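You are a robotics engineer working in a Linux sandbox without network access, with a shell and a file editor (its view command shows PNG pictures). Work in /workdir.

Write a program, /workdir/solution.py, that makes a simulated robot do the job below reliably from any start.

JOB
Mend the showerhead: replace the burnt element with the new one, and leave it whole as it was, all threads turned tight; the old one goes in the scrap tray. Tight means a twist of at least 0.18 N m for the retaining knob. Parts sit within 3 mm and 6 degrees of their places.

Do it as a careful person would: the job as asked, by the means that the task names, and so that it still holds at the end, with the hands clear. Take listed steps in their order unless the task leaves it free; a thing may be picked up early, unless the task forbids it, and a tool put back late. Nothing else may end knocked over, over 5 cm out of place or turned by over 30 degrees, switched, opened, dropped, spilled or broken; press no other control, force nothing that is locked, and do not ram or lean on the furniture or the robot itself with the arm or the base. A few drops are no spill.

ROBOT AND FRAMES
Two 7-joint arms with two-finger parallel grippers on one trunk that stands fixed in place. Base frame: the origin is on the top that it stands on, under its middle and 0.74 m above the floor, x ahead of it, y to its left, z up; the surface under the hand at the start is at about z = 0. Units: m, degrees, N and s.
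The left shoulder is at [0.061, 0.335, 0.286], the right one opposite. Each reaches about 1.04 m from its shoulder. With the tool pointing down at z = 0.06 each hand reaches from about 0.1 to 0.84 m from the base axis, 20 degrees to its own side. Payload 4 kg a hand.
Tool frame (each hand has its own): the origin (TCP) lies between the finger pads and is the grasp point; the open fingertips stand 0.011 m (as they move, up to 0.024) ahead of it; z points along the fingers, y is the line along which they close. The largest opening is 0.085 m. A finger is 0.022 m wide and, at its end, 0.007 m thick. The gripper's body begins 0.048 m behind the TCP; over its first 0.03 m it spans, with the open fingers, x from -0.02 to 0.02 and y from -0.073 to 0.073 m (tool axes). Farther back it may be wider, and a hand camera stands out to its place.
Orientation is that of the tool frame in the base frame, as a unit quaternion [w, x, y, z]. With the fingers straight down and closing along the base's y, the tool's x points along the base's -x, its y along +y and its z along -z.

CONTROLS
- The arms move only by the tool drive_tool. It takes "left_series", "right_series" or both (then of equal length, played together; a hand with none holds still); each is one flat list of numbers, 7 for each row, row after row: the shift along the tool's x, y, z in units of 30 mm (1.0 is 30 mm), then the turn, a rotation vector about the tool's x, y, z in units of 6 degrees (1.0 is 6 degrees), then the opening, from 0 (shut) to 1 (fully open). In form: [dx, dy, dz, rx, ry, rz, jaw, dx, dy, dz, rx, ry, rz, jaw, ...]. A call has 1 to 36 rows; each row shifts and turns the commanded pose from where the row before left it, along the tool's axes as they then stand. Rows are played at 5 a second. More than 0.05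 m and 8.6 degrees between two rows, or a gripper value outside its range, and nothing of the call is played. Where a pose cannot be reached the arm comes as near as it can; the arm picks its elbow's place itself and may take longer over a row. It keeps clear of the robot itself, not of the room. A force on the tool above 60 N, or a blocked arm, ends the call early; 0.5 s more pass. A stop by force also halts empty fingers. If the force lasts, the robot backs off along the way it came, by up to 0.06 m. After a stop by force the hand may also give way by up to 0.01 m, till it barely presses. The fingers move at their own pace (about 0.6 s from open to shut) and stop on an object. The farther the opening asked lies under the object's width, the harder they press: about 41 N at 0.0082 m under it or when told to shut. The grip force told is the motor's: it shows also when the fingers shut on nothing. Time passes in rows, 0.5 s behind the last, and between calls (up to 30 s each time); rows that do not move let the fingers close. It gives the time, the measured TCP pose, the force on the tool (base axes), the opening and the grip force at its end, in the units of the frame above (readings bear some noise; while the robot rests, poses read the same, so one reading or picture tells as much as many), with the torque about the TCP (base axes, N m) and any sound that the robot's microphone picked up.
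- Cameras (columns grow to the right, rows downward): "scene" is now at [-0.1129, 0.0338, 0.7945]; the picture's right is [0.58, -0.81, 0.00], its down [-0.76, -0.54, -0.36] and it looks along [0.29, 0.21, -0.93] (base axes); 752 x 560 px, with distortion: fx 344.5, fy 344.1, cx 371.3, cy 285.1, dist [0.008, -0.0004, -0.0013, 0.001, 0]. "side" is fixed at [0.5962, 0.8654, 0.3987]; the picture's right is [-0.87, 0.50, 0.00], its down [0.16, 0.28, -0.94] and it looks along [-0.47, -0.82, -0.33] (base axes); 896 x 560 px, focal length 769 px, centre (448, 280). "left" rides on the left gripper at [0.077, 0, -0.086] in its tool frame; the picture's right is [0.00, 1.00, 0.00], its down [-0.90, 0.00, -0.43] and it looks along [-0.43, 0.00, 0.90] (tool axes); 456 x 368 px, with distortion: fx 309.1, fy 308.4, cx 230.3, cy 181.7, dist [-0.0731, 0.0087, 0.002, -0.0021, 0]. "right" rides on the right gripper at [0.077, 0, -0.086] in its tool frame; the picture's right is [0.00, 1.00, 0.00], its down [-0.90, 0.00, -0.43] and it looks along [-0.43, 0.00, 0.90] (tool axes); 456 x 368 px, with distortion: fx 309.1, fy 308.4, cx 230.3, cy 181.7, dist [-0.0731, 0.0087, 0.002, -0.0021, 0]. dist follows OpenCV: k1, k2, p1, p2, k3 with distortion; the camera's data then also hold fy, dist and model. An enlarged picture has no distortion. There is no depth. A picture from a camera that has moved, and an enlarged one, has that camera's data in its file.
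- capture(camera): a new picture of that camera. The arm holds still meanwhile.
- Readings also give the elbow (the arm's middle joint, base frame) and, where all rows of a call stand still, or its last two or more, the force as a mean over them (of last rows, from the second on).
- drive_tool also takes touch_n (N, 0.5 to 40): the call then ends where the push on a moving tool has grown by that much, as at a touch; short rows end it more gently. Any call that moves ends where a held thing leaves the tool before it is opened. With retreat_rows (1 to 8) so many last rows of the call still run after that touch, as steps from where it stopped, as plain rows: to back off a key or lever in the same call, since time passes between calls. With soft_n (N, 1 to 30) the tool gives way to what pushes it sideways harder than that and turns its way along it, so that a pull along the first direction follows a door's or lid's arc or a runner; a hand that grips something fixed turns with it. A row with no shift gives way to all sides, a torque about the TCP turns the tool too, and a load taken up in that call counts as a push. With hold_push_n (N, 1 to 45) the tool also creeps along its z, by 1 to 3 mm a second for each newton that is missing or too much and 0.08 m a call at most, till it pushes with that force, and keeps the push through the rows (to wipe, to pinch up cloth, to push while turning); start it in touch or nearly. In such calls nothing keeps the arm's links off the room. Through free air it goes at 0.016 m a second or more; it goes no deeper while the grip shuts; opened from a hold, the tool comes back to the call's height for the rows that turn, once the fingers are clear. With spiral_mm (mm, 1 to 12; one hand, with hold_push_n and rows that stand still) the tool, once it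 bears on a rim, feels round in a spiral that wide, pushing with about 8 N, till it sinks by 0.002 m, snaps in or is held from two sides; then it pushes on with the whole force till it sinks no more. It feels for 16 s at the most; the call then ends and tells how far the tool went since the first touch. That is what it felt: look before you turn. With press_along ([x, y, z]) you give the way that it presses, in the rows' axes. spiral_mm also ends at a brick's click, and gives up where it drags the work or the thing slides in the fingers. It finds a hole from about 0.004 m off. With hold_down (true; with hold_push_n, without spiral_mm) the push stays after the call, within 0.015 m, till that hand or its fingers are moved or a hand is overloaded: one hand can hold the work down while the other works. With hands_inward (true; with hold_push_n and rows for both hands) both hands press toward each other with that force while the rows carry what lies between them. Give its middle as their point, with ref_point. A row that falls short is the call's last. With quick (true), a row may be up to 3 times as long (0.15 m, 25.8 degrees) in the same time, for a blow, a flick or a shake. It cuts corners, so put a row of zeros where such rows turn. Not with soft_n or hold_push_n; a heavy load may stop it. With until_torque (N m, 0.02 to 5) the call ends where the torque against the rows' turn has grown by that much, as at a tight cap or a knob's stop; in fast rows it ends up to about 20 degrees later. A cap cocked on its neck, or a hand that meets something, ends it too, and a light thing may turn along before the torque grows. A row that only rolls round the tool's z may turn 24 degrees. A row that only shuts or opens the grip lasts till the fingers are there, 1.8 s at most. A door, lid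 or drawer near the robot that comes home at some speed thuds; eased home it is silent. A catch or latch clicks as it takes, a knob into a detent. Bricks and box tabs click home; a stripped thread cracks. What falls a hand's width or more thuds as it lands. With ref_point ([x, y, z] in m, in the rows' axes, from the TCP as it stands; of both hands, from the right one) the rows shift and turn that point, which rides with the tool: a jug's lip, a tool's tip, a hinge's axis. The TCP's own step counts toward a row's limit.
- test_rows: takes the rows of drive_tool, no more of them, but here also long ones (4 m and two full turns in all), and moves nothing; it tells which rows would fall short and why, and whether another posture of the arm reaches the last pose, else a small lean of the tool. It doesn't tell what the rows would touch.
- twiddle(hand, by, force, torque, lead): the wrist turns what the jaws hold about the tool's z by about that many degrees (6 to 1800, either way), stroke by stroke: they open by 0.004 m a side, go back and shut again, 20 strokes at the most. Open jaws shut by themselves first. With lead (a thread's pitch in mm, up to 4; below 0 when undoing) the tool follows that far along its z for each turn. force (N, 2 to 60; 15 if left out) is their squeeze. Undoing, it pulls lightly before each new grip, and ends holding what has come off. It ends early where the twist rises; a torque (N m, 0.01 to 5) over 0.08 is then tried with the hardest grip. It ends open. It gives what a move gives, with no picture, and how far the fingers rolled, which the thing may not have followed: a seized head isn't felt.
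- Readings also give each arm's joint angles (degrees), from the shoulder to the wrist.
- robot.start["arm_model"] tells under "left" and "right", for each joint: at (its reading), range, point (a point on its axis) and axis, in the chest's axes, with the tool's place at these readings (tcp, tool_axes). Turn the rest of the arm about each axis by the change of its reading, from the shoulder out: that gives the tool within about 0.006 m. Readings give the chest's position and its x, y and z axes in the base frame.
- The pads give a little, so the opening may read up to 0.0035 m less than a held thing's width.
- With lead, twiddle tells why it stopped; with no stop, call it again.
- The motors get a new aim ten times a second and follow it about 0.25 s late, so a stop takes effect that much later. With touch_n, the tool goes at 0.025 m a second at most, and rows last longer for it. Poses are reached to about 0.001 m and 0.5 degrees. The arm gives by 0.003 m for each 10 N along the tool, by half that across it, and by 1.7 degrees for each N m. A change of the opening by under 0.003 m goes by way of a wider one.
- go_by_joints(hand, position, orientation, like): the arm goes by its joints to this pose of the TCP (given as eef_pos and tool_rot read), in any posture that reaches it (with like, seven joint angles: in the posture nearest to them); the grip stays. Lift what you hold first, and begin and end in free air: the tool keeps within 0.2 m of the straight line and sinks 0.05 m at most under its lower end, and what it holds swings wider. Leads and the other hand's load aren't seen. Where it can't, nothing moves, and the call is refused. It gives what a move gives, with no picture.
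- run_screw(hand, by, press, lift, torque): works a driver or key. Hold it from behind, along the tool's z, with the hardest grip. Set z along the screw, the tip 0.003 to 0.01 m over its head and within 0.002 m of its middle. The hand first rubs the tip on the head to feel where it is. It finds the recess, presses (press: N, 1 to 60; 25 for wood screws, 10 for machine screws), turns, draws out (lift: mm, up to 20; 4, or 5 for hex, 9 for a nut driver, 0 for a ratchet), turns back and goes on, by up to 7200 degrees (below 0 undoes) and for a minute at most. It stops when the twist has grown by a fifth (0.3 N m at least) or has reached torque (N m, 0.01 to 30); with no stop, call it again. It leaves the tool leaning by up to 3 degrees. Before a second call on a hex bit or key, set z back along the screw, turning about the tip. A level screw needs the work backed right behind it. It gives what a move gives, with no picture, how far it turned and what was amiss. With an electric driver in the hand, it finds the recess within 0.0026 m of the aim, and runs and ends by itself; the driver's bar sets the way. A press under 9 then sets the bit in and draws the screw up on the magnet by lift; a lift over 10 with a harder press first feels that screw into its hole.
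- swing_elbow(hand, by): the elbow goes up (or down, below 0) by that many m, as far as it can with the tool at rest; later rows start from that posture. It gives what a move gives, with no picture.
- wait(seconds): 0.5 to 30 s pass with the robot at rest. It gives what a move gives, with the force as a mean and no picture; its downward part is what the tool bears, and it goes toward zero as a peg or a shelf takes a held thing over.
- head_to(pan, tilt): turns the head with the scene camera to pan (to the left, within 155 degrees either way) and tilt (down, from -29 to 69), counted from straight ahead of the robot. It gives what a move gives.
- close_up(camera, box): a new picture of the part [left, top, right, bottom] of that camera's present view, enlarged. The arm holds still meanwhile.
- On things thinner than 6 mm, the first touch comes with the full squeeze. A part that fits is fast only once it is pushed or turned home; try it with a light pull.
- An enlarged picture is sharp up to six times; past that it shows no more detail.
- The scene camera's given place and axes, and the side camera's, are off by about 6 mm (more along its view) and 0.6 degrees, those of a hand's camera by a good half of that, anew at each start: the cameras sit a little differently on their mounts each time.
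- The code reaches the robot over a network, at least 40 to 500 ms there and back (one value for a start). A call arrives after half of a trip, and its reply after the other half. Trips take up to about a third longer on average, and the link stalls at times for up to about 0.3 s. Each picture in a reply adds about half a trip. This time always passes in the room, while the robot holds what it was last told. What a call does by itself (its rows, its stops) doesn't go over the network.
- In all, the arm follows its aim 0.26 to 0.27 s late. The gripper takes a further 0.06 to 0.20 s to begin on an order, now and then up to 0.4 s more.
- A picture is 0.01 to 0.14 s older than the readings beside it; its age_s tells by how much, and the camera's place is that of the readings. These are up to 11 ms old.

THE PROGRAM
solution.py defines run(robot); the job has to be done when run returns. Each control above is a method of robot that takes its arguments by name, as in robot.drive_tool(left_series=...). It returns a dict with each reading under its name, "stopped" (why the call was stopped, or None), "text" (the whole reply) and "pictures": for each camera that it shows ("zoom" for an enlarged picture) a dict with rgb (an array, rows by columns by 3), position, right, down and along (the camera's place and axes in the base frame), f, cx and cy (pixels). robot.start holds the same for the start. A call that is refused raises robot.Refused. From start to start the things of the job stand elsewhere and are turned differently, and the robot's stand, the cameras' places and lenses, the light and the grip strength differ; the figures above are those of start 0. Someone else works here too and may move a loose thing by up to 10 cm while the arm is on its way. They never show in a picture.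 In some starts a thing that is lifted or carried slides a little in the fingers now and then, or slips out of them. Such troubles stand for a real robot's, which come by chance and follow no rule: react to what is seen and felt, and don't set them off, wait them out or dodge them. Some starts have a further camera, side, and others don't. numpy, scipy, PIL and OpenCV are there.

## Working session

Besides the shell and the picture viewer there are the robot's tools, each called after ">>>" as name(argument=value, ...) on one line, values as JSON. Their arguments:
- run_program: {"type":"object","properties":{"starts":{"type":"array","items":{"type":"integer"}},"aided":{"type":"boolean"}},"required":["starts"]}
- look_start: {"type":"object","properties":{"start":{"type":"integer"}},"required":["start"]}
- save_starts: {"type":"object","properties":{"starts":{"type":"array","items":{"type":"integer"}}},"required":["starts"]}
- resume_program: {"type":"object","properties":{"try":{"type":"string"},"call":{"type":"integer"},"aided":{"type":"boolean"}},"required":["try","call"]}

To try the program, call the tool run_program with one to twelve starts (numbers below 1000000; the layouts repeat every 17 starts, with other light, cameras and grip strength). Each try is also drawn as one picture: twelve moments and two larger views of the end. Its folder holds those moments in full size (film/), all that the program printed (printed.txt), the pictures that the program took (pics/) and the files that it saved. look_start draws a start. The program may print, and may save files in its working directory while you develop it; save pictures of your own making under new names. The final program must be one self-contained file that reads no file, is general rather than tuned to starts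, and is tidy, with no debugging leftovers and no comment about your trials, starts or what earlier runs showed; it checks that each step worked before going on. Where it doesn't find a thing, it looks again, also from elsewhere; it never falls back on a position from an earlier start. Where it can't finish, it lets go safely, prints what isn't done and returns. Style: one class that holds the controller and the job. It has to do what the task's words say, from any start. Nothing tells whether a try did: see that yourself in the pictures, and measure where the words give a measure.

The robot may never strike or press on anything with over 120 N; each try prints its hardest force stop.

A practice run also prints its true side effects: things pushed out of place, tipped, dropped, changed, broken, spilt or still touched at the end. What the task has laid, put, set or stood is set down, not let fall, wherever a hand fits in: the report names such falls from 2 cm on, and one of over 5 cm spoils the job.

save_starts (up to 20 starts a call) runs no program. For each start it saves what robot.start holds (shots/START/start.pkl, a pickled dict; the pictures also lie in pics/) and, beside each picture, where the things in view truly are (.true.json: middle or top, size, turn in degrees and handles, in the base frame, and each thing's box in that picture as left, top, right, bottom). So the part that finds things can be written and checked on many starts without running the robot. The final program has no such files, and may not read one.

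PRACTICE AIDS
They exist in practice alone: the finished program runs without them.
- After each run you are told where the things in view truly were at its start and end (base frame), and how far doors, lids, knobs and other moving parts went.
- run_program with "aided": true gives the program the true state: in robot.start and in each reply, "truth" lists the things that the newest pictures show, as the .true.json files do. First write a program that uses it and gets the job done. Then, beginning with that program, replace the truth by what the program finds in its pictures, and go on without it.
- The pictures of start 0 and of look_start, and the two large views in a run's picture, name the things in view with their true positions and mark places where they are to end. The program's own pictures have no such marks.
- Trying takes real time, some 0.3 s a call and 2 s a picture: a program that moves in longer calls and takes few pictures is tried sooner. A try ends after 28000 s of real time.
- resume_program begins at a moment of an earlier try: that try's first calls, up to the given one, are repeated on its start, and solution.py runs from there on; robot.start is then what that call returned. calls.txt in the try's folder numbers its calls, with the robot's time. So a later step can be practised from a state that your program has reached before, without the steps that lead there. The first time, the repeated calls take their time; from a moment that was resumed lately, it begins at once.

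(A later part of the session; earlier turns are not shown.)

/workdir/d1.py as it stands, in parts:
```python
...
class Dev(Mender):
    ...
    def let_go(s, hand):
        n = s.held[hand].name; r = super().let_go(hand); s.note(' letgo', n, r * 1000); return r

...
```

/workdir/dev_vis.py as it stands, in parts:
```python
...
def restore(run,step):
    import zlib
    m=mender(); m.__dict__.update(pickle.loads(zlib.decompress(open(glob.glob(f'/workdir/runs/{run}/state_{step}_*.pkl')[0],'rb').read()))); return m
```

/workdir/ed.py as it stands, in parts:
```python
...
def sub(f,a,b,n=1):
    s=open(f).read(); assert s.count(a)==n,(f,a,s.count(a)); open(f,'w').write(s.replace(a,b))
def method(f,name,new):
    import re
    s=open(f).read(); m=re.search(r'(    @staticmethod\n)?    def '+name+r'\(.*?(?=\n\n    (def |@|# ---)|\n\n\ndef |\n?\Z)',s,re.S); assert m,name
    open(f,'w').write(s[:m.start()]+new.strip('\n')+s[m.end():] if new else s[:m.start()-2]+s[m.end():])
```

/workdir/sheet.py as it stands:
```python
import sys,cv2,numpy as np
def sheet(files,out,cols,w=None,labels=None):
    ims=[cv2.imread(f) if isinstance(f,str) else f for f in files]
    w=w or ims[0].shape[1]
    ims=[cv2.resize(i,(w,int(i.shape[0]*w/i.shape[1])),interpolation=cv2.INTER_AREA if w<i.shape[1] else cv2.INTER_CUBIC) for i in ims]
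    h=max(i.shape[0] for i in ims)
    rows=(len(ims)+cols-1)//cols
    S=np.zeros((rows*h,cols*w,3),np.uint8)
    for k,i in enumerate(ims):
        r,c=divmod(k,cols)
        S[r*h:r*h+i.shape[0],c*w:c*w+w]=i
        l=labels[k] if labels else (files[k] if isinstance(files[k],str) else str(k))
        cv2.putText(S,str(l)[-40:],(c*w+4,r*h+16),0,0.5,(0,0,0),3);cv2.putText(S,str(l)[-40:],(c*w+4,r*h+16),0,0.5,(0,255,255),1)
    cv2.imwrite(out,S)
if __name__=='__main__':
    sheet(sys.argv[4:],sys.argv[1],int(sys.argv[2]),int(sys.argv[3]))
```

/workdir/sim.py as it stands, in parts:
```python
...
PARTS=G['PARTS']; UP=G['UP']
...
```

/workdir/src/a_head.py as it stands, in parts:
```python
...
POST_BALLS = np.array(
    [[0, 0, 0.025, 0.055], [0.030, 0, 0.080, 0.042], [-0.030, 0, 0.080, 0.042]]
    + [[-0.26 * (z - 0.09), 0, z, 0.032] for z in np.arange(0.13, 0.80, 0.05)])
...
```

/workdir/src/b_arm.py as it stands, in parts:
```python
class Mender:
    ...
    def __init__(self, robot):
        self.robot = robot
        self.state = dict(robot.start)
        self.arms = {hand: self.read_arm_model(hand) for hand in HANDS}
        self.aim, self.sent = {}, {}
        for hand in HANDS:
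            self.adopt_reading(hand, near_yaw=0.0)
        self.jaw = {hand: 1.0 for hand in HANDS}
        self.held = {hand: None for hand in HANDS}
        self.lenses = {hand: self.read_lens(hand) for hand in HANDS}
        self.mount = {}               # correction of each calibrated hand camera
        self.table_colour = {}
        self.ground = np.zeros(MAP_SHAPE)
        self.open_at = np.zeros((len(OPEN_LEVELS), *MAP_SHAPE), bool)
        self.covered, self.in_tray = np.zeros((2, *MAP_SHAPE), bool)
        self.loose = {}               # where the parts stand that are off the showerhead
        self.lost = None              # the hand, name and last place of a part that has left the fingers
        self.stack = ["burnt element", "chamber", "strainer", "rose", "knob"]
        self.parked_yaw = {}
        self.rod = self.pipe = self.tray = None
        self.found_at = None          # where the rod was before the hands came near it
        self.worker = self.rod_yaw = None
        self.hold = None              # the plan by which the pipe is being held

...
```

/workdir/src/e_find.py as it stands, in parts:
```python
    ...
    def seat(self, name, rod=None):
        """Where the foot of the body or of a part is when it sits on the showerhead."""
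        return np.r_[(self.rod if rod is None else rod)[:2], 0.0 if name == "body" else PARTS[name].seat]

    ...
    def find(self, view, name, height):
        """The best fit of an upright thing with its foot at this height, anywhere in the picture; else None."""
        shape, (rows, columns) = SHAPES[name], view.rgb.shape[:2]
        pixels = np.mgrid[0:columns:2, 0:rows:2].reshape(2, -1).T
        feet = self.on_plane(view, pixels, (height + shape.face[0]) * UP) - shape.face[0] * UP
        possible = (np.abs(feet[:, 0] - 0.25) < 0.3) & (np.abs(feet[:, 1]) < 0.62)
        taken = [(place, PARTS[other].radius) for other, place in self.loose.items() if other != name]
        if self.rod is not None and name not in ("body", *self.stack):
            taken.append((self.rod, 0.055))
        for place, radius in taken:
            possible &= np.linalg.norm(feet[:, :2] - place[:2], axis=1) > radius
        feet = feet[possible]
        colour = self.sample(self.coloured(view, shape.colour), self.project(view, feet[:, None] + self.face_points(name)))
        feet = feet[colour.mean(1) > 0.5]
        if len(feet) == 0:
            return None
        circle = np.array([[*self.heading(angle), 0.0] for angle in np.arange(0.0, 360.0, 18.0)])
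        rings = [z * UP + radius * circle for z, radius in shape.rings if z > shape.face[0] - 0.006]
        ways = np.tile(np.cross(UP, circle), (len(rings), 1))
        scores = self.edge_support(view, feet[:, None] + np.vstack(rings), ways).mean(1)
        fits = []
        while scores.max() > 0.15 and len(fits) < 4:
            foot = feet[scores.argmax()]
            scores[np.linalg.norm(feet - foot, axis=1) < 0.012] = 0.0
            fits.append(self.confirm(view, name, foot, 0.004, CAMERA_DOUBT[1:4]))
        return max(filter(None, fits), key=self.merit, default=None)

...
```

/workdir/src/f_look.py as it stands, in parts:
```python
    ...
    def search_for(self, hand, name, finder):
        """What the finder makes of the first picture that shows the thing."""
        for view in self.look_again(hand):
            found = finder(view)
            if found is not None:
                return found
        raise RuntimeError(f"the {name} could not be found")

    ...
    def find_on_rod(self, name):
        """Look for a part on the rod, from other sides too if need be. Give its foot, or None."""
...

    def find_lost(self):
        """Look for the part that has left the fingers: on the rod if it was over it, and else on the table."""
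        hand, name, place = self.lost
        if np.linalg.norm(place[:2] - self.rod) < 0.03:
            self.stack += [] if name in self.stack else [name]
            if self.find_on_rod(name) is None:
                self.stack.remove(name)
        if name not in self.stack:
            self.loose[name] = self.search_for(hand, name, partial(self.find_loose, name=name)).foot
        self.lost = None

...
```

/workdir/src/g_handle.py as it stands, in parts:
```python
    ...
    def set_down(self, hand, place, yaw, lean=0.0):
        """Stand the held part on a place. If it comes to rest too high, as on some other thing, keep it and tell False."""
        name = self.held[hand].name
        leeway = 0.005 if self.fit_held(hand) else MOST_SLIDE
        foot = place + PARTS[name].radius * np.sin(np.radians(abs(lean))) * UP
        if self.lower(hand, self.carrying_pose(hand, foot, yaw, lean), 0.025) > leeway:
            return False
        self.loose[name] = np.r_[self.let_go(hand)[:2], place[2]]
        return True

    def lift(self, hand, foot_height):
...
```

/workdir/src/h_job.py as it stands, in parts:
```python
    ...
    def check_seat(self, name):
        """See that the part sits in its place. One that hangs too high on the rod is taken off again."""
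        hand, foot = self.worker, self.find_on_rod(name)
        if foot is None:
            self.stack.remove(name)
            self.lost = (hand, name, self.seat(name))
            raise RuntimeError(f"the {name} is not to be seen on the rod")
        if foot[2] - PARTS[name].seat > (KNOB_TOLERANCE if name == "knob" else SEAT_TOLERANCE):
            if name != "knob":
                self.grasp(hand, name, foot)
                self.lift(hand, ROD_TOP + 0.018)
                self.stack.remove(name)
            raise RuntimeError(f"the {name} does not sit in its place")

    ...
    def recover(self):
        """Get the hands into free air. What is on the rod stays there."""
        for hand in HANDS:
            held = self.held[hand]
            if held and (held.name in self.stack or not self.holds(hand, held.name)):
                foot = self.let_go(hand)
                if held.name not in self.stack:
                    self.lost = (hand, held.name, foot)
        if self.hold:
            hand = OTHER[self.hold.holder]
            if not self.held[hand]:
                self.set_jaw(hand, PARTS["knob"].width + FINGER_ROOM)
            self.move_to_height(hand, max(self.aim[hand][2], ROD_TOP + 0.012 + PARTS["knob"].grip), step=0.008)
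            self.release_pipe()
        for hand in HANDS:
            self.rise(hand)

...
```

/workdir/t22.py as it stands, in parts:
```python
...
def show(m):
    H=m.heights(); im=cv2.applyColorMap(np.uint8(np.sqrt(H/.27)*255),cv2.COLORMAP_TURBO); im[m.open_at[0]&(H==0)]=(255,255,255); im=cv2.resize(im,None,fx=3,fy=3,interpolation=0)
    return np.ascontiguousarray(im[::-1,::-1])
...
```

```bash
cd /workdir; cat d1.py d2.py; ls runs | tail -15; for s in 69 70 71 72 73 74; do echo == $s; grep -E "DROP|Trouble|Not done|mended" runs/023_start$s/log.txt runs/023_start$s/printed.txt -h | awk '!s[$0]++' | cut -c1-200 | head -14; done
```

```text
# ---------------------------------------------------------------- dev harness
import pickle, re, time, traceback, zlib, base64
np.set_printoptions(precision=1, suppress=True, linewidth=200, legacy='1.25')
TN = {"knob": "retaining knob", "rose": "spray rose", "strainer": "strainer disc", "chamber": "heating chamber",
      "body": "shower body"}
RESUME = None
STOP = None


class Dev(Mender):
    n = 0
    step = 0
    quiet = False
    truth = {}

    def note(s, *a):
        with open('log.txt', 'a') as f:
            print(f"{s.n:3d} {s.state['time']:6.1f}", *a, file=f)

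    def call(s, control, **k):
        s.n += 1
        try:
            r = super().call(control, **k)
        except s.robot.Refused as e:
            s.note('REFUSED', control, str(e)[:200]); raise
        if hasattr(s, 'tw') and s.worker: s.tw.append(r.get(s.worker + '_ft_torque', [0] * 3)[2])
        if r.get('pictures'):
            s.truth = {t['name']: t for t in r.get('truth') or []}
        h = re.findall(r'heard[^\n]*', r['text'])
        if h: s.note('HEARD', h)
        if r['stopped'] and 'asked' not in r['stopped'] or 'out of reach' in r['text']: s.note('STOP', r['text'][:600])
        for hand in HANDS:
            if s.held[hand] and not s.holds(hand, s.held[hand].name): s.note('LOST', hand, s.held[hand].name, r[hand + '_width'], r['text'][:300])
        return r

    def true(s, name):
        t = s.truth.get(TN.get(name, name))
        if t is None: return None
        xy = np.array(t['centre'][:2]) + (.036 * s.heading(t['yaw']) if name == 'body' else 0)
        return np.r_[xy, t.get('foot_top_z', [np.nan])[0]]

    def fit_standing(s, *a, **k):
        s.last = super().fit_standing(*a, **k); return s.last

    def find(s, *a):
        s.quiet = True; r = super().find(*a); s.quiet = False
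        if r: s.note(' find', a[1], r.foot * 1000, round(r.score, 2), r.points)
        return r

    def fit(s, *a):
        s.last = super().fit(*a); return s.last

    def foot_on_rod(s, view, name):
        r = super().foot_on_rod(view, name); t = s.true(name)
        s.note(' onrod' if r is not None else ' NOTONROD', name, round(s.last.score, 2), s.last.points, '' if r is None else (r - s.seat(name)) * 1000, '' if t is None or r is None else f'err {(r - t) * 1000}')
        return r

    def confirm(s, view, name, foot, reach, rises=None):
        r = super().confirm(view, name, foot, reach, rises)
        if not s.quiet:
            t = s.true(name); f = s.last
            s.note(' see' if r else ' NOSEE', name, f.foot * 1000, 'moved', (f.foot - foot) * 1000, round(f.score, 2), f.points,
                   '' if t is None else f'err {(f.foot - t) * 1000}')
        return r

    def fit_mount(s, hand, *a):
        s.quiet = True; r = super().fit_mount(hand, *a); s.quiet = False
        s.note(' mount', hand, len(a[0]), r if r is None else r * 1000); return r

    def fit_held(s, hand):
        r = super().fit_held(hand); h = s.held[hand]; t = s.true(h.name)
        s.note(' held' if r else ' NOHELD', h.name, h.foot * 1000, round(s.upright_tilt(hand), 1),
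               '' if t is None else f'err {(s.held_pose(hand)[0] - t) * 1000}')
        return r

    def grasp(s, hand, name, foot):
        super().grasp(hand, name, foot); s.note(' grasp', hand, name, s.aim[hand][3:], s.held[hand].foot * 1000, s.state[hand + '_width'], s.state[hand + '_force'])

    def lower(s, hand, pose, f):
        r = super().lower(hand, pose, f); s.note(' lower', pose[:3] * 1000, pose[3:], round(r * 1000, 1), s.state[hand + '_force']); return r

    def let_go(s, hand):
        n = s.held[hand].name; r = super().let_go(hand); s.note(' letgo', n, r * 1000); return r

    def tighten_knob(s, foot):
        s.tw = []; r = super().tighten_knob(foot); s.note(' twist', round(s.aim[s.worker][3], 1), s.tw[-3:], r); return r

    def knob_is_on_thread(s):
        r = super().knob_is_on_thread(); s.note(' onthread', r, round(s.aim[s.worker][2] * 1000, 1)); return r

    def turn_knob(s, foot, yaw, step=ROLL_STEP, **o):
        y = s.aim[s.worker][3]; r = super().turn_knob(foot, yaw, step, **o); w = s.worker
        if abs(yaw - y) > 4: s.note(' turn', round(y), round(s.aim[w][3]), round(r[0][2] * 1000, 1), r[1], s.state[w + '_force'], s.state[w + '_ft_torque'], s.state[w + '_width'])
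        return r

    def plan_hold(s, *a):
        r = super().plan_hold(*a); s.note(' plan', a[0], r and (round(r.score, 2), r.elbow_out, r.lean, round(r.wait_yaw), np.round(r.stroke))); return r

    def is_bare(s, *a):
        r = super().is_bare(*a)
        if not r: s.note(' NOTBARE', a[1] * 1000)
        return r

    def attempt(s, action):
        try:
            action(); return True
        except (RuntimeError, s.robot.Refused) as e:
            print(f"{s.n} Trouble: {e}."); s.note('TROUBLE', e); return False

    def mend(s):
        steps = s.steps()
        while s.step < len(steps) and s.step != STOP:
            d = {k: v for k, v in s.__dict__.items() if k not in ('robot', 'last')}
            d['state'] = {k: v for k, v in s.state.items() if k not in ('pictures', 'truth')}
            open(f'state_{s.step}_{s.n}.pkl', 'wb').write(zlib.compress(pickle.dumps(d)))
            s.note('STEP', s.step, steps[s.step][0], s.worker)
            if not s.do_step(steps[s.step][1]): break
            s.step += 1
        if s.step != STOP: s.attempt(s.withdraw)
        s.note('END', s.step); print('END', s.step, 'of', len(steps))


def run(robot):
    if RESUME:
        s = Dev.__new__(Dev); s.__dict__.update(pickle.loads(zlib.decompress(base64.b64decode(RESUME)))); s.robot = robot; s.state.update(robot.start)
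    else:
        s = Dev(robot)
    try:
        s.mend()
    except Exception:
        s.note('CRASH', traceback.format_exc()); print('CRASH', traceback.format_exc()[-300:])


# ---------------------------------------------------------------- forced drops (practice only)
DROP_P = 0.6
TRIES = 3


class Dropper(Dev):
    due = None
    rng = None

    def arm_drop(s, name, span):
        if s.rng is None: s.rng = np.random.default_rng(int(abs(s.robot.start['left_eef_pos'][0] * s.robot.start['right_eef_pos'][1]) * 1e7) + int(s.robot.start['pictures']['left']['f'] * 100)); s.done = set()
        key = (name, s.step); s.due = None
        if key not in s.done:
            s.done.add(key)
            if s.rng.random() < DROP_P: s.due = s.state['time'] + s.rng.uniform(*span)

    def grasp(s, hand, name, foot):
        super().grasp(hand, name, foot); s.due = None
        if name != 'knob' or name not in s.stack: s.arm_drop(name, (1.5, 9.))

    def lift_knob(s):
        r = super().lift_knob()
        if r: s.arm_drop('knob', (0., 12.))
        return r

    def let_go(s, hand):
        s.due = None; return super().let_go(hand)

    def call(s, control, **k):
        hand = next((h for h in HANDS if h + '_series' in k and s.held[h]), None)
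        if control != 'drive_tool' or s.due is None or hand is None: return super().call(control, **k)
        rows = np.reshape(k[hand + '_series'], (-1, 7)); i = max(int((s.due - s.state['time']) / .2), 0)
        if i >= len(rows): return super().call(control, **k)
        name = s.held[hand].name; s.due = None
        rows = rows[:min(i + 3, 36)].copy(); rows[i:, 6] = (PARTS[name].width + .008) / FULL_OPENING
        held, s.held[hand] = s.held[hand], None
        super().call(control, **{**k, hand + '_series': rows.ravel().tolist()})
        r = super().call('drive_tool', **{hand + '_series': [0.] * 14}); s.held[hand] = held
        foot = s.held_pose(hand)[0]; s.held[hand] = None
        super().call('wait', seconds=1.5); T = {}
        for cam in ('scene', hand): super().call('capture', camera=cam); T.update(s.truth)
        s.held[hand] = held; t = T.get(TN.get(name, name))
        s.note('DROP', name, 'step', s.step, 'from', foot * 1000, 'rod', s.rod * 1000, t and {k: v for k, v in t.items() if k not in ('name', 'box', 'handles')})
        r = dict(r, stopped='the held thing left the tool'); s.state.update(r); return r


def run(robot):
    s = Dropper(robot)
    try:
        s.mend()
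    except Exception:
        s.note('CRASH', traceback.format_exc()); print('CRASH', traceback.format_exc()[-300:])
022_start66
022_start67
022_start68
023_start69
023_start70
023_start71
023_start72
023_start73
023_start74
023_start75
023_start76
023_start77
023_start78
023_start79
023_start80
== 69
 91  248.3 DROP knob step 1 from [ 264.4 -122.2  174.3] rod [247.  -70.3] {'centre': [0.247, -0.07, 0.132], 'size': [0.032, 0.032, 0.018], 'yaw': -141.0, 'tilt': 0, 'foot_top_z': [0.123, 0.142]}
91 Trouble: the right arm was stopped: the held thing left the tool.
143 Trouble: the knob could not be found.
196 Trouble: the knob could not be found.
== 70
 87  243.5 DROP knob step 1 from [ 226.1 -117.9  139. ] rod [ 226.4 -117.2] {'centre': [0.226, -0.117, 0.132], 'size': [0.032, 0.032, 0.018], 'yaw': -83.0, 'tilt': 0, 'foot_top_z': [0.123, 0.142]}
161  371.3 DROP strainer step 3 from [ 64.4 114.7  97.8] rod [ 227.3 -119.5] {'centre': [0.065, 0.114, 0.008], 'size': [0.086, 0.086, 0.016], 'yaw': -104.0, 'tilt': 0, 'foot_top_z': [0.0, 0.016]}
178  401.1 DROP chamber step 4 from [326.3  68.8  90.5] rod [ 227.7 -120.2] {'centre': [0.327, 0.151, 0.029], 'size': [0.048, 0.048, 0.052], 'yaw': 88.0, 'tilt': 174, 'foot_top_z': [-0.001, 0.058]}
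257  535.6 DROP chamber step 7 from [283.5  37.  153.5] rod [ 226.8 -120.6] {'centre': [0.361, 0.065, 0.024], 'size': [0.048, 0.048, 0.052], 'yaw': -40.0, 'tilt': 90, 'foot_top_z': [-0.007, 0.055]}
87 Trouble: the right arm was stopped: the held thing left the tool.
161 Trouble: the right arm was stopped: the held thing left the tool.
178 Trouble: the right arm was stopped: the held thing left the tool.
257 Trouble: the right arm was stopped: the held thing left the tool.
309 Trouble: the chamber could not be found.
362 Trouble: the chamber could not be found.
== 71
 92  242.0 DROP knob step 1 from [174.9  97.8 138.2] rod [174.9  97.7] {'centre': [0.175, 0.098, 0.132], 'size': [0.032, 0.032, 0.018], 'yaw': -159.0, 'tilt': 0, 'foot_top_z': [0.123, 0.142]}
151  332.6 DROP rose step 2 from [252.6  54.6 157.3] rod [175.4  97.5] {'centre': [0.175, 0.098, 0.091], 'size': [0.11, 0.11, 0.05], 'yaw': -163.0, 'tilt': 0, 'foot_top_z': [0.066, 0.116]}
92 Trouble: the right arm was stopped: the held thing left the tool.
151 Trouble: the right arm was stopped: the held thing left the tool.
203 Trouble: the rose could not be found.
256 Trouble: the rose could not be found.
== 72
 94  239.6 DROP knob step 1 from [286.2 -71.4 172.4] rod [ 279.8 -104.9] {'centre': [0.285, -0.061, 0.113], 'size': [0.032, 0.032, 0.018], 'yaw': 160.0, 'tilt': 180, 'foot_top_z': [0.104, 0.122]}
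136  302.8 DROP chamber step 4 from [307.2   0.1 156.3] rod [ 280.  -105.5] {'centre': [0.283, -0.087, 0.115], 'size': [0.048, 0.048, 0.052], 'yaw': -175.0, 'tilt': 63, 'foot_top_z': [0.073, 0.157]}
94 Trouble: the left arm was stopped: the held thing left the tool.
136 Trouble: the left arm was stopped: the held thing left the tool.
188 Trouble: the chamber could not be found.
241 Trouble: the chamber could not be found.
== 73
106  267.1 DROP knob step 1 from [210.3 207.1 176. ] rod [117.  170.9] {'centre': [0.212, 0.246, 0.009], 'size': [0.032, 0.032, 0.018], 'yaw': 40.0, 'tilt': 0, 'foot_top_z': [0.0, 0.018]}
119  285.9 DROP rose step 2 from [333.8 223.3 152.5] rod [117.4 169.8] {'centre': [0.292, 0.182, 0.025], 'size': [0.11, 0.11, 0.05], 'yaw': 151.0, 'tilt': 0, 'foot_top_z': [0.0, 0.05]}
132  306.0 DROP strainer step 3 from [189.  198.3 161.9] rod [116.8 168.5] {'centre': [0.117, 0.17, 0.09], 'size': [0.086, 0.086, 0.016], 'yaw': 157.0, 'tilt': 0, 'foot_top_z': [0.082, 0.098]}
106 Trouble: the right arm was stopped: the held thing left the tool.
119 Trouble: the right arm was stopped: the held thing left the tool.
132 Trouble: the right arm was stopped: the held thing left the tool.
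161 Trouble: the fingers met something on the way down to the chamber.
165 Trouble: the fingers met something on the way down to the chamber.
169 Trouble: the fingers met something on the way down to the chamber.
== 74
 92  248.5 DROP knob step 1 from [255.7 -48.6 171.5] rod [148.3   4.8] {'centre': [0.148, 0.005, 0.132], 'size': [0.032, 0.032, 0.018], 'yaw': -175.0, 'tilt': 0, 'foot_top_z': [0.123, 0.142]}
92 Trouble: the left arm was stopped: the held thing left the tool.
145 Trouble: the knob could not be found.
198 Trouble: the knob could not be found.
```

```bash
cd /workdir; cat dev_vis.py; cat ed.py
```

```text
import pickle,json,numpy as np,cv2,glob,os
from types import SimpleNamespace as NS
from scipy.spatial.transform import Rotation as Rot
np.set_printoptions(precision=4,suppress=True,linewidth=170,legacy='1.25')
def source(): return ''.join(open(f).read() for f in sorted(glob.glob('/workdir/src/*.py')))
G={}; exec(compile(source(),'src','exec'),G)
ST=pickle.load(open('/workdir/shots/3/start.pkl','rb'))
def mender(st=ST): return G['Mender'](NS(start=st))
def tool_from(p):
    A=np.c_[p['right'],p['down'],p['along']]; c,s=np.cos(np.radians(25.6)),np.sin(np.radians(25.6))
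    L=np.array([[0,1,0],[-c,0,-s],[-s,0,c]]).T
    R=A@L.T; return np.array(p['position'])-R@[.077,0,-.086],R
def getview(m,f,width=.06,hand=None):
    p=json.load(open(f.replace('.png','.json'))); p['rgb']=cv2.imread(f)[:,:,::-1]
    hand=hand or('left' if 'left' in os.path.basename(f) else 'right')
    t,R=tool_from(p); q=Rot.from_matrix(R).as_quat()
    m.state[hand+'_eef_pos']=t; m.state[hand+'_tool_rot']=[q[3],*q[:3]]; m.state[hand+'_width']=width
    return m.make_view(hand,p)
def draw(m,v,items,scale=1):
    im=np.ascontiguousarray(v.rgb[:,:,::-1]).astype(np.uint8); im=cv2.resize(im,None,fx=scale,fy=scale,interpolation=cv2.INTER_CUBIC)
    for name,foot,axis,hid in items:
        pts,w=m.outline(v,name,foot,axis,hid)
        if len(pts)==0: continue
        s=m.edge_support(v,pts,w)
        for p,k in zip(m.project(v,pts),s): cv2.circle(im,tuple(int(x) for x in ((p+.5)*scale-.5)*8),9,(0,255,0) if k>.4 else (0,0,255),-1,cv2.LINE_AA,3)
    return im
def pics(run):
    calls=[int(l.split()[0]) for l in open(f'/workdir/runs/{run}/calls.txt') if 'close_up' in l or 'capture' in l]
    fs=[f for f in sorted(glob.glob(f'/workdir/runs/{run}/pics/*.png')) if not os.path.basename(f).startswith('000')]
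    return dict(zip(calls,fs[len(fs)-len(calls):]))
def restore(run,step):
    import zlib
    m=mender(); m.__dict__.update(pickle.loads(zlib.decompress(open(glob.glob(f'/workdir/runs/{run}/state_{step}_*.pkl')[0],'rb').read()))); return m
A,B,C,D,E,F,Gh,H=['src/'+x for x in('a_head.py','b_arm.py','c_plan.py','d_see.py','e_find.py','f_look.py','g_handle.py','h_job.py')]
def sub(f,a,b,n=1):
    s=open(f).read(); assert s.count(a)==n,(f,a,s.count(a)); open(f,'w').write(s.replace(a,b))
def method(f,name,new):
    import re
    s=open(f).read(); m=re.search(r'(    @staticmethod\n)?    def '+name+r'\(.*?(?=\n\n    (def |@|# ---)|\n\n\ndef |\n?\Z)',s,re.S); assert m,name
    open(f,'w').write(s[:m.start()]+new.strip('\n')+s[m.end():] if new else s[:m.start()-2]+s[m.end():])
```

```bash
cd /workdir; sed -n '/DROP strainer/,/chamber\.$/p' runs/023_start73/log.txt | cut -c1-170 | head -30; grep -h DROP runs/023_*/log.txt | awk '{print $4}' | sort | uniq -c; grep -h DROP runs/023_*/log.txt | sed -E "s/.*DROP (.*) step ([0-9]+) from (\[[^]]*\]) rod (\[[^]]*\]).*'centre': (\[[^]]*\]).*'tilt': ([0-9]+).*/\1 \2 \3 \4 \5 \6/" | sort
```

```text
132  306.0 DROP strainer step 3 from [189.  198.3 161.9] rod [116.8 168.5] {'centre': [0.117, 0.17, 0.09], 'size': [0.086, 0.086, 0.016], 'yaw': 157.0, 'tilt': 0, 'foot_t
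132  303.8 TROUBLE the right arm was stopped: the held thing left the tool
133  308.2  letgo strainer [189.  198.3 161.9]
135  309.2  find strainer [ 88.4 118.5  -3.7] 0.58 25
155  339.9  find strainer [ 7.9  3.4 -4.2] 0.82 28
155  339.9 STEP 4 take off the chamber right
159  349.9  see body [116.  169.   -0.2] moved [-0.9  0.5 -0.2] 0.79 168 err [ 0.1 -1.1 -0.2]
161  355.4 TROUBLE the fingers met something on the way down to the chamber
163  358.1  see body [116.4 169.4  -0.1] moved [ 0.4  0.4 -0.1] 0.8 168 err [ 0.5 -0.7 -0.1]
165  363.4 TROUBLE the fingers met something on the way down to the chamber
167  366.1  see body [116.  169.1  -0. ] moved [-0.4 -0.3 -0. ] 0.8 168 err [ 0.1 -1.  -0. ]
169  371.4 TROUBLE the fingers met something on the way down to the chamber
173  381.3 END 4
      3 burnt
      5 chamber
     11 knob
      4 rose
      5 strainer
burnt element 5 [ 203.2 -119.9  154.4] [188.2 -70.3] [0.207, -0.098, 0.052] 0
burnt element 5 [ 221.5 -197.5  155.4] [174.9 -89.8] [0.247, -0.305, 0.02] 90
burnt element 5 [ 224.6 -226.5  154.7] [ 209.2 -116.5] [0.194, -0.143, 0.079] 141
chamber 4 [188.4 -69.9 129. ] [187.3 -69.1] [0.188, -0.069, 0.056] 0
chamber 4 [307.2   0.1 156.3] [ 280.  -105.5] [0.283, -0.087, 0.115] 63
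chamber 4 [326.3  68.8  90.5] [ 227.7 -120.2] [0.327, 0.151, 0.029] 174
chamber 7 [ 190.7 -119.8  110.5] [ 190.  -119.8] [0.19, -0.12, 0.056] 0
chamber 7 [283.5  37.  153.5] [ 226.8 -120.6] [0.361, 0.065, 0.024] 90
knob 1 [ 226.1 -117.9  139. ] [ 226.4 -117.2] [0.226, -0.117, 0.132] 0
knob 1 [ 239.4 -157.7  173.2] [ 191.7 -120.1] [0.369, -0.24, 0.009] 0
knob 1 [ 264.4 -122.2  174.3] [247.  -70.3] [0.247, -0.07, 0.132] 0
knob 1 [139.4  39.  172.7] [ 61.6 128. ] [0.087, 0.094, 0.12] 90
knob 1 [174.9  97.8 138.2] [174.9  97.7] [0.175, 0.098, 0.132] 0
knob 1 [186.5 -67.  139.4] [186.6 -67.9] [0.187, -0.068, 0.133] 0
knob 1 [210.3 207.1 176. ] [117.  170.9] [0.212, 0.246, 0.009] 0
knob 1 [241.8  50.3 174.4] [195.2  28.9] [0.567, 0.221, 0.009] 0
knob 1 [255.7 -48.6 171.5] [148.3   4.8] [0.148, 0.005, 0.132] 0
knob 1 [265.    5.  174.1] [177.1 -87.8] [0.452, 0.179, 0.01] 5
knob 1 [286.2 -71.4 172.4] [ 279.8 -104.9] [0.285, -0.061, 0.113] 180
rose 2 [ 389.9 -114.7   12.5] [ 209.4 -115.7] [0.39, -0.114, 0.025] 0
rose 2 [252.6  54.6 157.3] [175.4  97.5] [0.175, 0.098, 0.091] 0
rose 2 [333.8 223.3 152.5] [117.4 169.8] [0.292, 0.182, 0.025] 0
rose 2 [345.2  55.5  24.3] [176.9 -88.6] [0.344, 0.061, 0.025] 0
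strainer 3 [ 541.9 -522.4   95.4] [ 191.2 -119.3] [0.542, -0.523, 0.008] 0
strainer 3 [ 64.4 114.7  97.8] [ 227.3 -119.5] [0.065, 0.114, 0.008] 0
strainer 3 [ 89.1 131.2  13.3] [187.3 -69. ] [0.09, 0.131, 0.008] 0
strainer 3 [189.  198.3 161.9] [116.8 168.5] [0.117, 0.17, 0.09] 0
strainer 8 [ 189.6 -118.5  130.5] [ 190.5 -119.4] [0.19, -0.12, 0.09] 0
```

```bash
cd /workdir; grep -E "STEP|lower|NOTBARE|DROP|TROUBLE|letgo" runs/023_start79/log.txt | cut -c1-150 | head -30; cat t27.py; ls runs/023_start79
```

```text
  0    0.0 STEP 0 find the showerhead, the new element and the scrap tray None
 21   34.9 STEP 1 unscrew the knob None
 89  232.7 DROP knob step 1 from [ 239.4 -157.7  173.2] rod [ 191.7 -120.1] {'centre': [0.369, -0.24, 0.009], 'size': [0.032, 0.032, 0.018], 'yaw': -1
 89  230.6 TROUBLE the right arm was stopped: the held thing left the tool
 90  234.1  letgo knob [ 239.4 -157.7  173.2]
 91  234.1 STEP 2 take off the rose right
102  252.8  lower [325.7  60.8  62.3] [215.8  -0. ] 0.3 [-0.6, 0.0, 0.4]
103  254.3  letgo rose [324.6  60.8   0.3]
103  254.3 STEP 3 take off the strainer right
117  276.6 DROP strainer step 3 from [ 541.9 -522.4   95.4] rod [ 191.2 -119.3] {'centre': [0.542, -0.523, 0.008], 'size': [0.086, 0.086, 0.016], 'yaw
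117  274.4 TROUBLE the right arm was stopped: the held thing left the tool
118  278.0  letgo strainer [ 541.9 -522.4   95.4]
120  280.2 STEP 4 take off the chamber right
131  302.9  lower [ 324.6 -185.1   57.9] [188.7  -0. ] -0.3 [0.0, 0.9, -0.5]
132  304.3  letgo chamber [ 324.8 -185.8   -0.3]
132  304.3 STEP 5 move the burnt element to the scrap tray right
162  354.6  lower [ 229.2 -309.9   59.7] [182.6 -20. ] -0.7 [0.7, -0.4, 1.6]
163  355.9  letgo burnt element [ 210.1 -310.     8.7]
165  357.7 STEP 6 put on the new element right
176  379.4  lower [ 190.5 -119.7   82.9] [217.5  -0. ] 0.3 [0.0, 0.6, 1.1]
178  382.4  letgo new element [ 190.5 -119.4   30.2]
181  384.3 STEP 7 put on the chamber right
196  406.9 DROP chamber step 7 from [ 190.7 -119.8  110.5] rod [ 190.  -119.8] {'centre': [0.19, -0.12, 0.056], 'size': [0.048, 0.048, 0.052], 'yaw': 
196  404.8 TROUBLE the right arm was stopped: the held thing left the tool
197  408.3  letgo chamber [ 190.7 -119.8  110.5]
204  412.7 STEP 8 put on the strainer right
219  436.0 DROP strainer step 8 from [ 189.6 -118.5  130.5] rod [ 190.5 -119.4] {'centre': [0.19, -0.12, 0.09], 'size': [0.086, 0.086, 0.016], 'yaw': 
219  433.9 TROUBLE the right arm was stopped: the held thing left the tool
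220  437.4  letgo strainer [ 189.6 -118.5  130.5]
227  442.0 STEP 9 put on the rose right
from sim2 import *
from t22 import show
from sheet import sheet
ims=[];L=[]
for s in map(int,sys.argv[1:]):
    m,w=trial(s,'body'); print({k:v.round(3) for k,v in m.loose.items()},m.held,m.arms['left'].base)
    for h in ('left','right'):
        hv=m.over_rod(h); j=None if hv is None else m.posture(h,hv); print(h,hv,j is not None, j is not None and m.plan_hold(h,j,hv))
    ims.append(show(m)); L.append(s)
sheet(ims,'v/a.png',3,520,labels=L)
calls.txt
film
film.png
log.txt
pics
printed.txt
solution.py
state_0_0.pkl
state_10_242.pkl
state_1_21.pkl
state_2_91.pkl
state_3_103.pkl
state_4_120.pkl
state_5_132.pkl
state_6_165.pkl
state_7_181.pkl
state_8_204.pkl
state_9_227.pkl
```

```bash
cd /workdir; cat t22.py; cat > t28.py <<'E'
from dev_vis import *
from t22 import show
m=restore('023_start79',3)
cv2.imwrite('v/a.png',show(m))
print(m.loose,m.rod,m.pipe)
E
python t28.py
```

```text
# replay the survey of a run from its pictures
from dev_vis import *
import sys
def survey(run,n):
    m=mender(pickle.load(open(f'shots/{n%17}/start.pkl','rb'))); P=pics(run); fs=[f for c,f in P.items() if c<=23 and 'zoom' not in f]
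    views=[getview(m,f,.085) for f in fs]
    for h in ('left','right'): m.learn_table_colour(h,[v for v in views if v.hand==h])
    heads=list(filter(None,map(m.find_showerhead,views))); _,m.rod,m.pipe=max(heads,key=lambda h:h[0])
    m.loose['new element']=max(filter(None,(m.find_loose(v,'new element') for v in views)),key=m.merit).foot
    m.tray=max([c for c in map(m.find_scrap_tray,views) if c is not None],key=np.sum)
    for v in views: m.add_to_map(v)
    print([(round(a,2),b,round(c)) for a,b,c in heads]); return m,views
def show(m):
    H=m.heights(); im=cv2.applyColorMap(np.uint8(np.sqrt(H/.27)*255),cv2.COLORMAP_TURBO); im[m.open_at[0]&(H==0)]=(255,255,255); im=cv2.resize(im,None,fx=3,fy=3,interpolation=0)
    return np.ascontiguousarray(im[::-1,::-1])
if __name__=='__main__':
    n=int(sys.argv[2]); m,views=survey(f'{sys.argv[1]}_start{n}',n)
    pickle.dump({k:getattr(m,k) for k in('rod','pipe','loose','tray','ground','open_at','in_tray','covered')},open(f'v/map{n}.pkl','wb'))
    from sheet import sheet
    sheet([show(m)]+[v.rgb[:,:,::-1].astype(np.uint8) for v in views],'v/a.png',3,560)
{'new element': array([0.1574, 0.0825, 0.002 ]), 'knob': array([ 0.3693, -0.2377,  0.002 ]), 'rose': array([0.3246, 0.0608, 0.    ])} [ 0.1913 -0.1194] 18.539749786833926
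```

View /workdir/v/a.png

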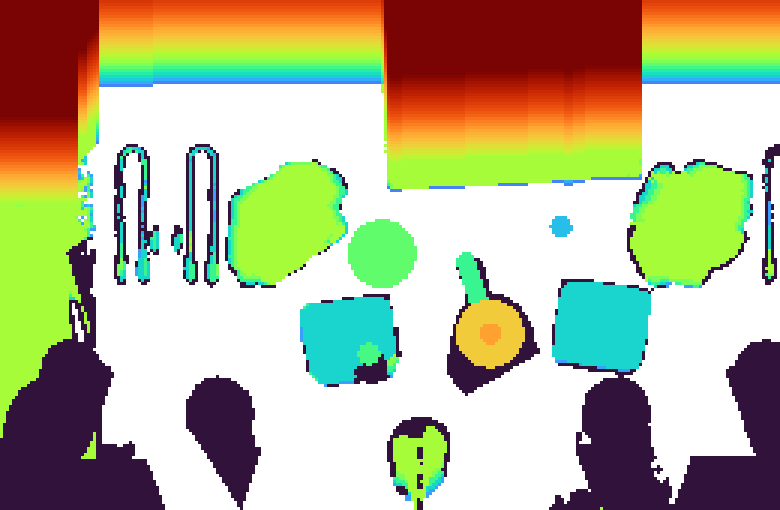

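```bash
cd /workdir; cat > e1.py <<'E'
from ed import *
method(F,'find_lost','''
    def find_lost(self):
        """Look for the part that has left the fingers: first on the rod, and then on the table."""
        hand, name = self.lost
        self.stack += [] if name in self.stack else [name]
        if self.find_on_rod(name) is None:
            self.stack.remove(name)
            self.loose[name] = self.search_for(hand, name, partial(self.find_loose, name=name)).foot
        self.lost = None
''')
sub(B,"# the hand, name and last place of a part that has left the fingers","# the hand that a part has left, and the part's name")
sub(H,"self.lost = (hand, name, self.seat(name))","self.lost = (hand, name)")
sub(H,"""                foot = self.let_go(hand)
                if held.name not in self.stack:
                    self.lost = (hand, held.name, foot)""","""                self.let_go(hand)
                if held.name not in self.stack:
                    self.lost = (hand, held.name)""")
sub(E,"""        possible = (np.abs(feet[:, 0] - 0.25) < 0.3) & (np.abs(feet[:, 1]) < 0.62)
        taken = [(place, PARTS[other].radius) for other, place in self.loose.items() if other != name]
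""","""        possible = (np.abs(feet[:, 0] - 0.3) < 0.35) & (np.abs(feet[:, 1]) < 0.62)
        taken = [(place, PARTS[other].radius) for other, place in self.loose.items() if other != name]
        taken += [(POST_BALLS[0], 0.05), *((arm.base, 0.05) for arm in self.arms.values())]
""")
E
python e1.py; cat mkdev.sh; cat sim.py | head -120
```

```text
#!/bin/sh
# dev build: real source + harness
cat src/*.py $1 > solution.py
# dev: whole flow on a kinematic world with stubbed vision
from dev_vis import *
from dev_truth import truth,paint
from mock import Mock
import sys,time
PARTS=G['PARTS']; UP=G['UP']
class World(Mock):
    def setup(s,rod,pipe,el):
        s.rod=rod; s.pipe=pipe; s.part={n:np.r_[rod,p.seat] for n,p in PARTS.items()}; s.part['new element']=np.array(el); s.hold={'left':None,'right':None}; s.turns=0; s.on=True; s.yaw={}
    def row(s,h,row,kw):
        m=s.m; o=G['OTHER'][h]; g=m.robot_gap(m.balls(h,s.q[h]),m.balls(o,s.q[o]))
        if g<s.gap[0]: s.gap=(round(g,4),h,round(s.t))
        p,R=s.cmd[h]; yaw=np.degrees(np.arctan2(R[1,1],R[0,1])); d=(yaw-s.yaw.get(h,yaw)+180)%360-180; s.yaw[h]=yaw; s.F[h]=np.zeros(3); s.T[h]=np.zeros(3)
        H=s.hold[h]
        if row[6]>0: s.w[h]=row[6]*.085; s.hold[h]=None; return
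        if H is None:
            s.w[h]=0
            for n,f in s.part.items():
                if np.linalg.norm(p-f-PARTS[n].grip*UP)<.011 and PARTS[n].width>s.w[h]: s.hold[h]=(n,R.T@(f-p)); s.w[h]=PARTS[n].width
            if np.linalg.norm(p[:2]-s.rod-.085*m.heading(s.pipe))<.008 and p[2]<.035: s.w[h]=.0246
            return
        n,o=H; f=p+R@o
        if kw.get('touch_n')==15:
            d_=f[:2]-s.part[n][:2]
            for g_ in s.part.values():
                if np.linalg.norm(g_[:2]-s.rod)<.004: g_[:2]+=d_
            s.rod=s.rod+d_; return
        over=np.linalg.norm(f[:2]-s.rod)<.003; stop=None
        if n=='knob' and over and (s.on or f[2]<.1242):
            if s.on or d<0:
                s.turns+=d/360; s.on=s.turns<6.1
            else: s.turns=6.11
            z=.116+.00125*max(s.turns,0) if s.on else .1237
            if s.on and f[2]>z+.001: s.F[h][2]=-7
            if s.turns<0:
                s.T[h][2]=-s.turns*360*.02
                if 'until_torque' in kw: stop='torque, as asked'
            if 'touch_n' in kw and (not s.on or f[2]>z+.002): stop='touch, as asked'; s.cmd[h]=(p+(z-f[2])*UP,R)
            f[2]=z
        else:
            z=PARTS[n].seat if over and n!='knob' else .004+.016*np.hypot(R[2,0],R[2,1]) if n=='burnt element' else 0
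            if f[2]<z-.0005 and 'touch_n' in kw: stop='touch, as asked'; s.cmd[h]=(p+(z-f[2])*UP,R); f[2]=z
        s.part[n]=f; return stop
    def wait(s,seconds): s.t+=seconds+.3; return s.reply()
class Stub(G['Mender']):
    def make_view(s,hand,picture): return NS(hand=hand)
    def learn_table_colour(s,*a): pass
    def add_to_map(s,v): pass
    def find_showerhead(s,v): return (1,s.robot.rod,s.robot.pipe)
    def find_loose(s,v,name): return NS(foot=s.robot.part[name].copy(),score=1,points=50)
    def find_scrap_tray(s,v): return s.TR
    def survey(s):
        super().survey(); s.__dict__.update(s.MAP); s.found_at=s.rod
    def foot_on_rod(s,v,n): return s.robot.part[n].copy()
    def confirm(s,v,n,foot,reach,rises=None):
        f=np.r_[s.robot.rod,0] if n=='body' else s.robot.part[n]
        return NS(foot=f.copy(),score=.9,points=80) if np.linalg.norm((f-foot)[:2])<reach else None
    def fit_pipe(s,v,rod): return s.robot.pipe,.5
    def fit_held(s,h): return True
    def is_bare(s,*a): return True
    def shows_scrap(s,v): return True
    def fit_mount(s,h,views,n,foot): s.log.append(f'cal{h[0]}{len(views)}'); return np.zeros(6)
    def go_by_joints(s,*a): s.J+=1; return super().go_by_joints(*a)
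    def do_step(s,a):
        t=s.robot.t; s.J=0; r=super().do_step(a); s.log.append(f'{s.robot.t-t:.0f}'+'j'*s.J); return r
def one(n,show=False):
    w=World(n%17); m=Stub(w); m.log=[]; w.m=m; w.gap=(1,)
    if os.path.exists(f'v/map{n}.pkl'): M=pickle.load(open(f'v/map{n}.pkl','rb'))
    else:
        T=truth(n); k=mender(); paint(k,T,G); P=k.map_points(); t=T['scrap tray']; o=P-t['centre'][:2]
        tr=(abs(o@k.heading(t['yaw']))<t['size'][0]/2)&(abs(o@k.heading(t['yaw']+90))<t['size'][1]/2)
        op=np.zeros_like(k.open_at); op[:]=(k.ground==0)&(P[...,0]>0)&(abs(P[...,1])<.45)&(k.showerhead_distance()[0]>.08)
        for a in k.arms.values(): op&=np.linalg.norm(P-a.base,axis=-1)>.07
        M=dict(rod=k.rod,pipe=k.pipe,loose=k.loose,tray=tr,ground=k.ground,open_at=op)
    m.MAP=M; m.TR=M['tray']; w.setup(M['rod'].copy(),M['pipe'],M['loose']['new element'].copy())
    places={}; park=m.park
    def p(h,taker):
        nm=m.held[h].name; park(h,taker); places[nm+str(len(places))]=(m.loose[nm].copy(),nm)
    m.park=p
    t0=time.time(); print(n,end=' '); m.mend(); print('   ',m.worker,round(w.t),'s',w.calls,'calls',round(time.time()-t0),'cpu',w.gap,*m.log)
    H=m.ground; im=cv2.applyColorMap(np.uint8(np.sqrt(H/.27)*255),cv2.COLORMAP_TURBO); im[m.open_at[0]&(H==0)]=(255,255,255); im=cv2.resize(im,None,fx=2,fy=2)
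    px=lambda q:tuple(int(x) for x in ((q[:2]-G['MAP_CORNER'])/.0025)[::-1])
    cv2.circle(im,px(m.rod),22,(0,0,255),2); cv2.line(im,px(m.rod),px(m.rod+.28*m.heading(m.pipe)),(0,0,255),2)
    for f,nm in places.values(): cv2.circle(im,px(f),int(PARTS[nm].radius/.0025),(255,0,0),-1)
    return np.ascontiguousarray(im[::-1,::-1])
if __name__=='__main__':
    from sheet import sheet
    ns=[int(a) for a in sys.argv[1:]] or list(range(17))
    sheet([one(n) for n in ns],'v/a.png',4,480,labels=ns)
```

```bash
cd /workdir; python sim.py 20 2>&1 | tail -2; ./mkdev.sh d1.py
```

```text
20 The showerhead is mended.
    right 529 s 270 calls 26 cpu (0.0323, 'right', 267) 34jjj calr4 159jjj 17 17 19 43jjj 22 21 20 20 148jjj
```

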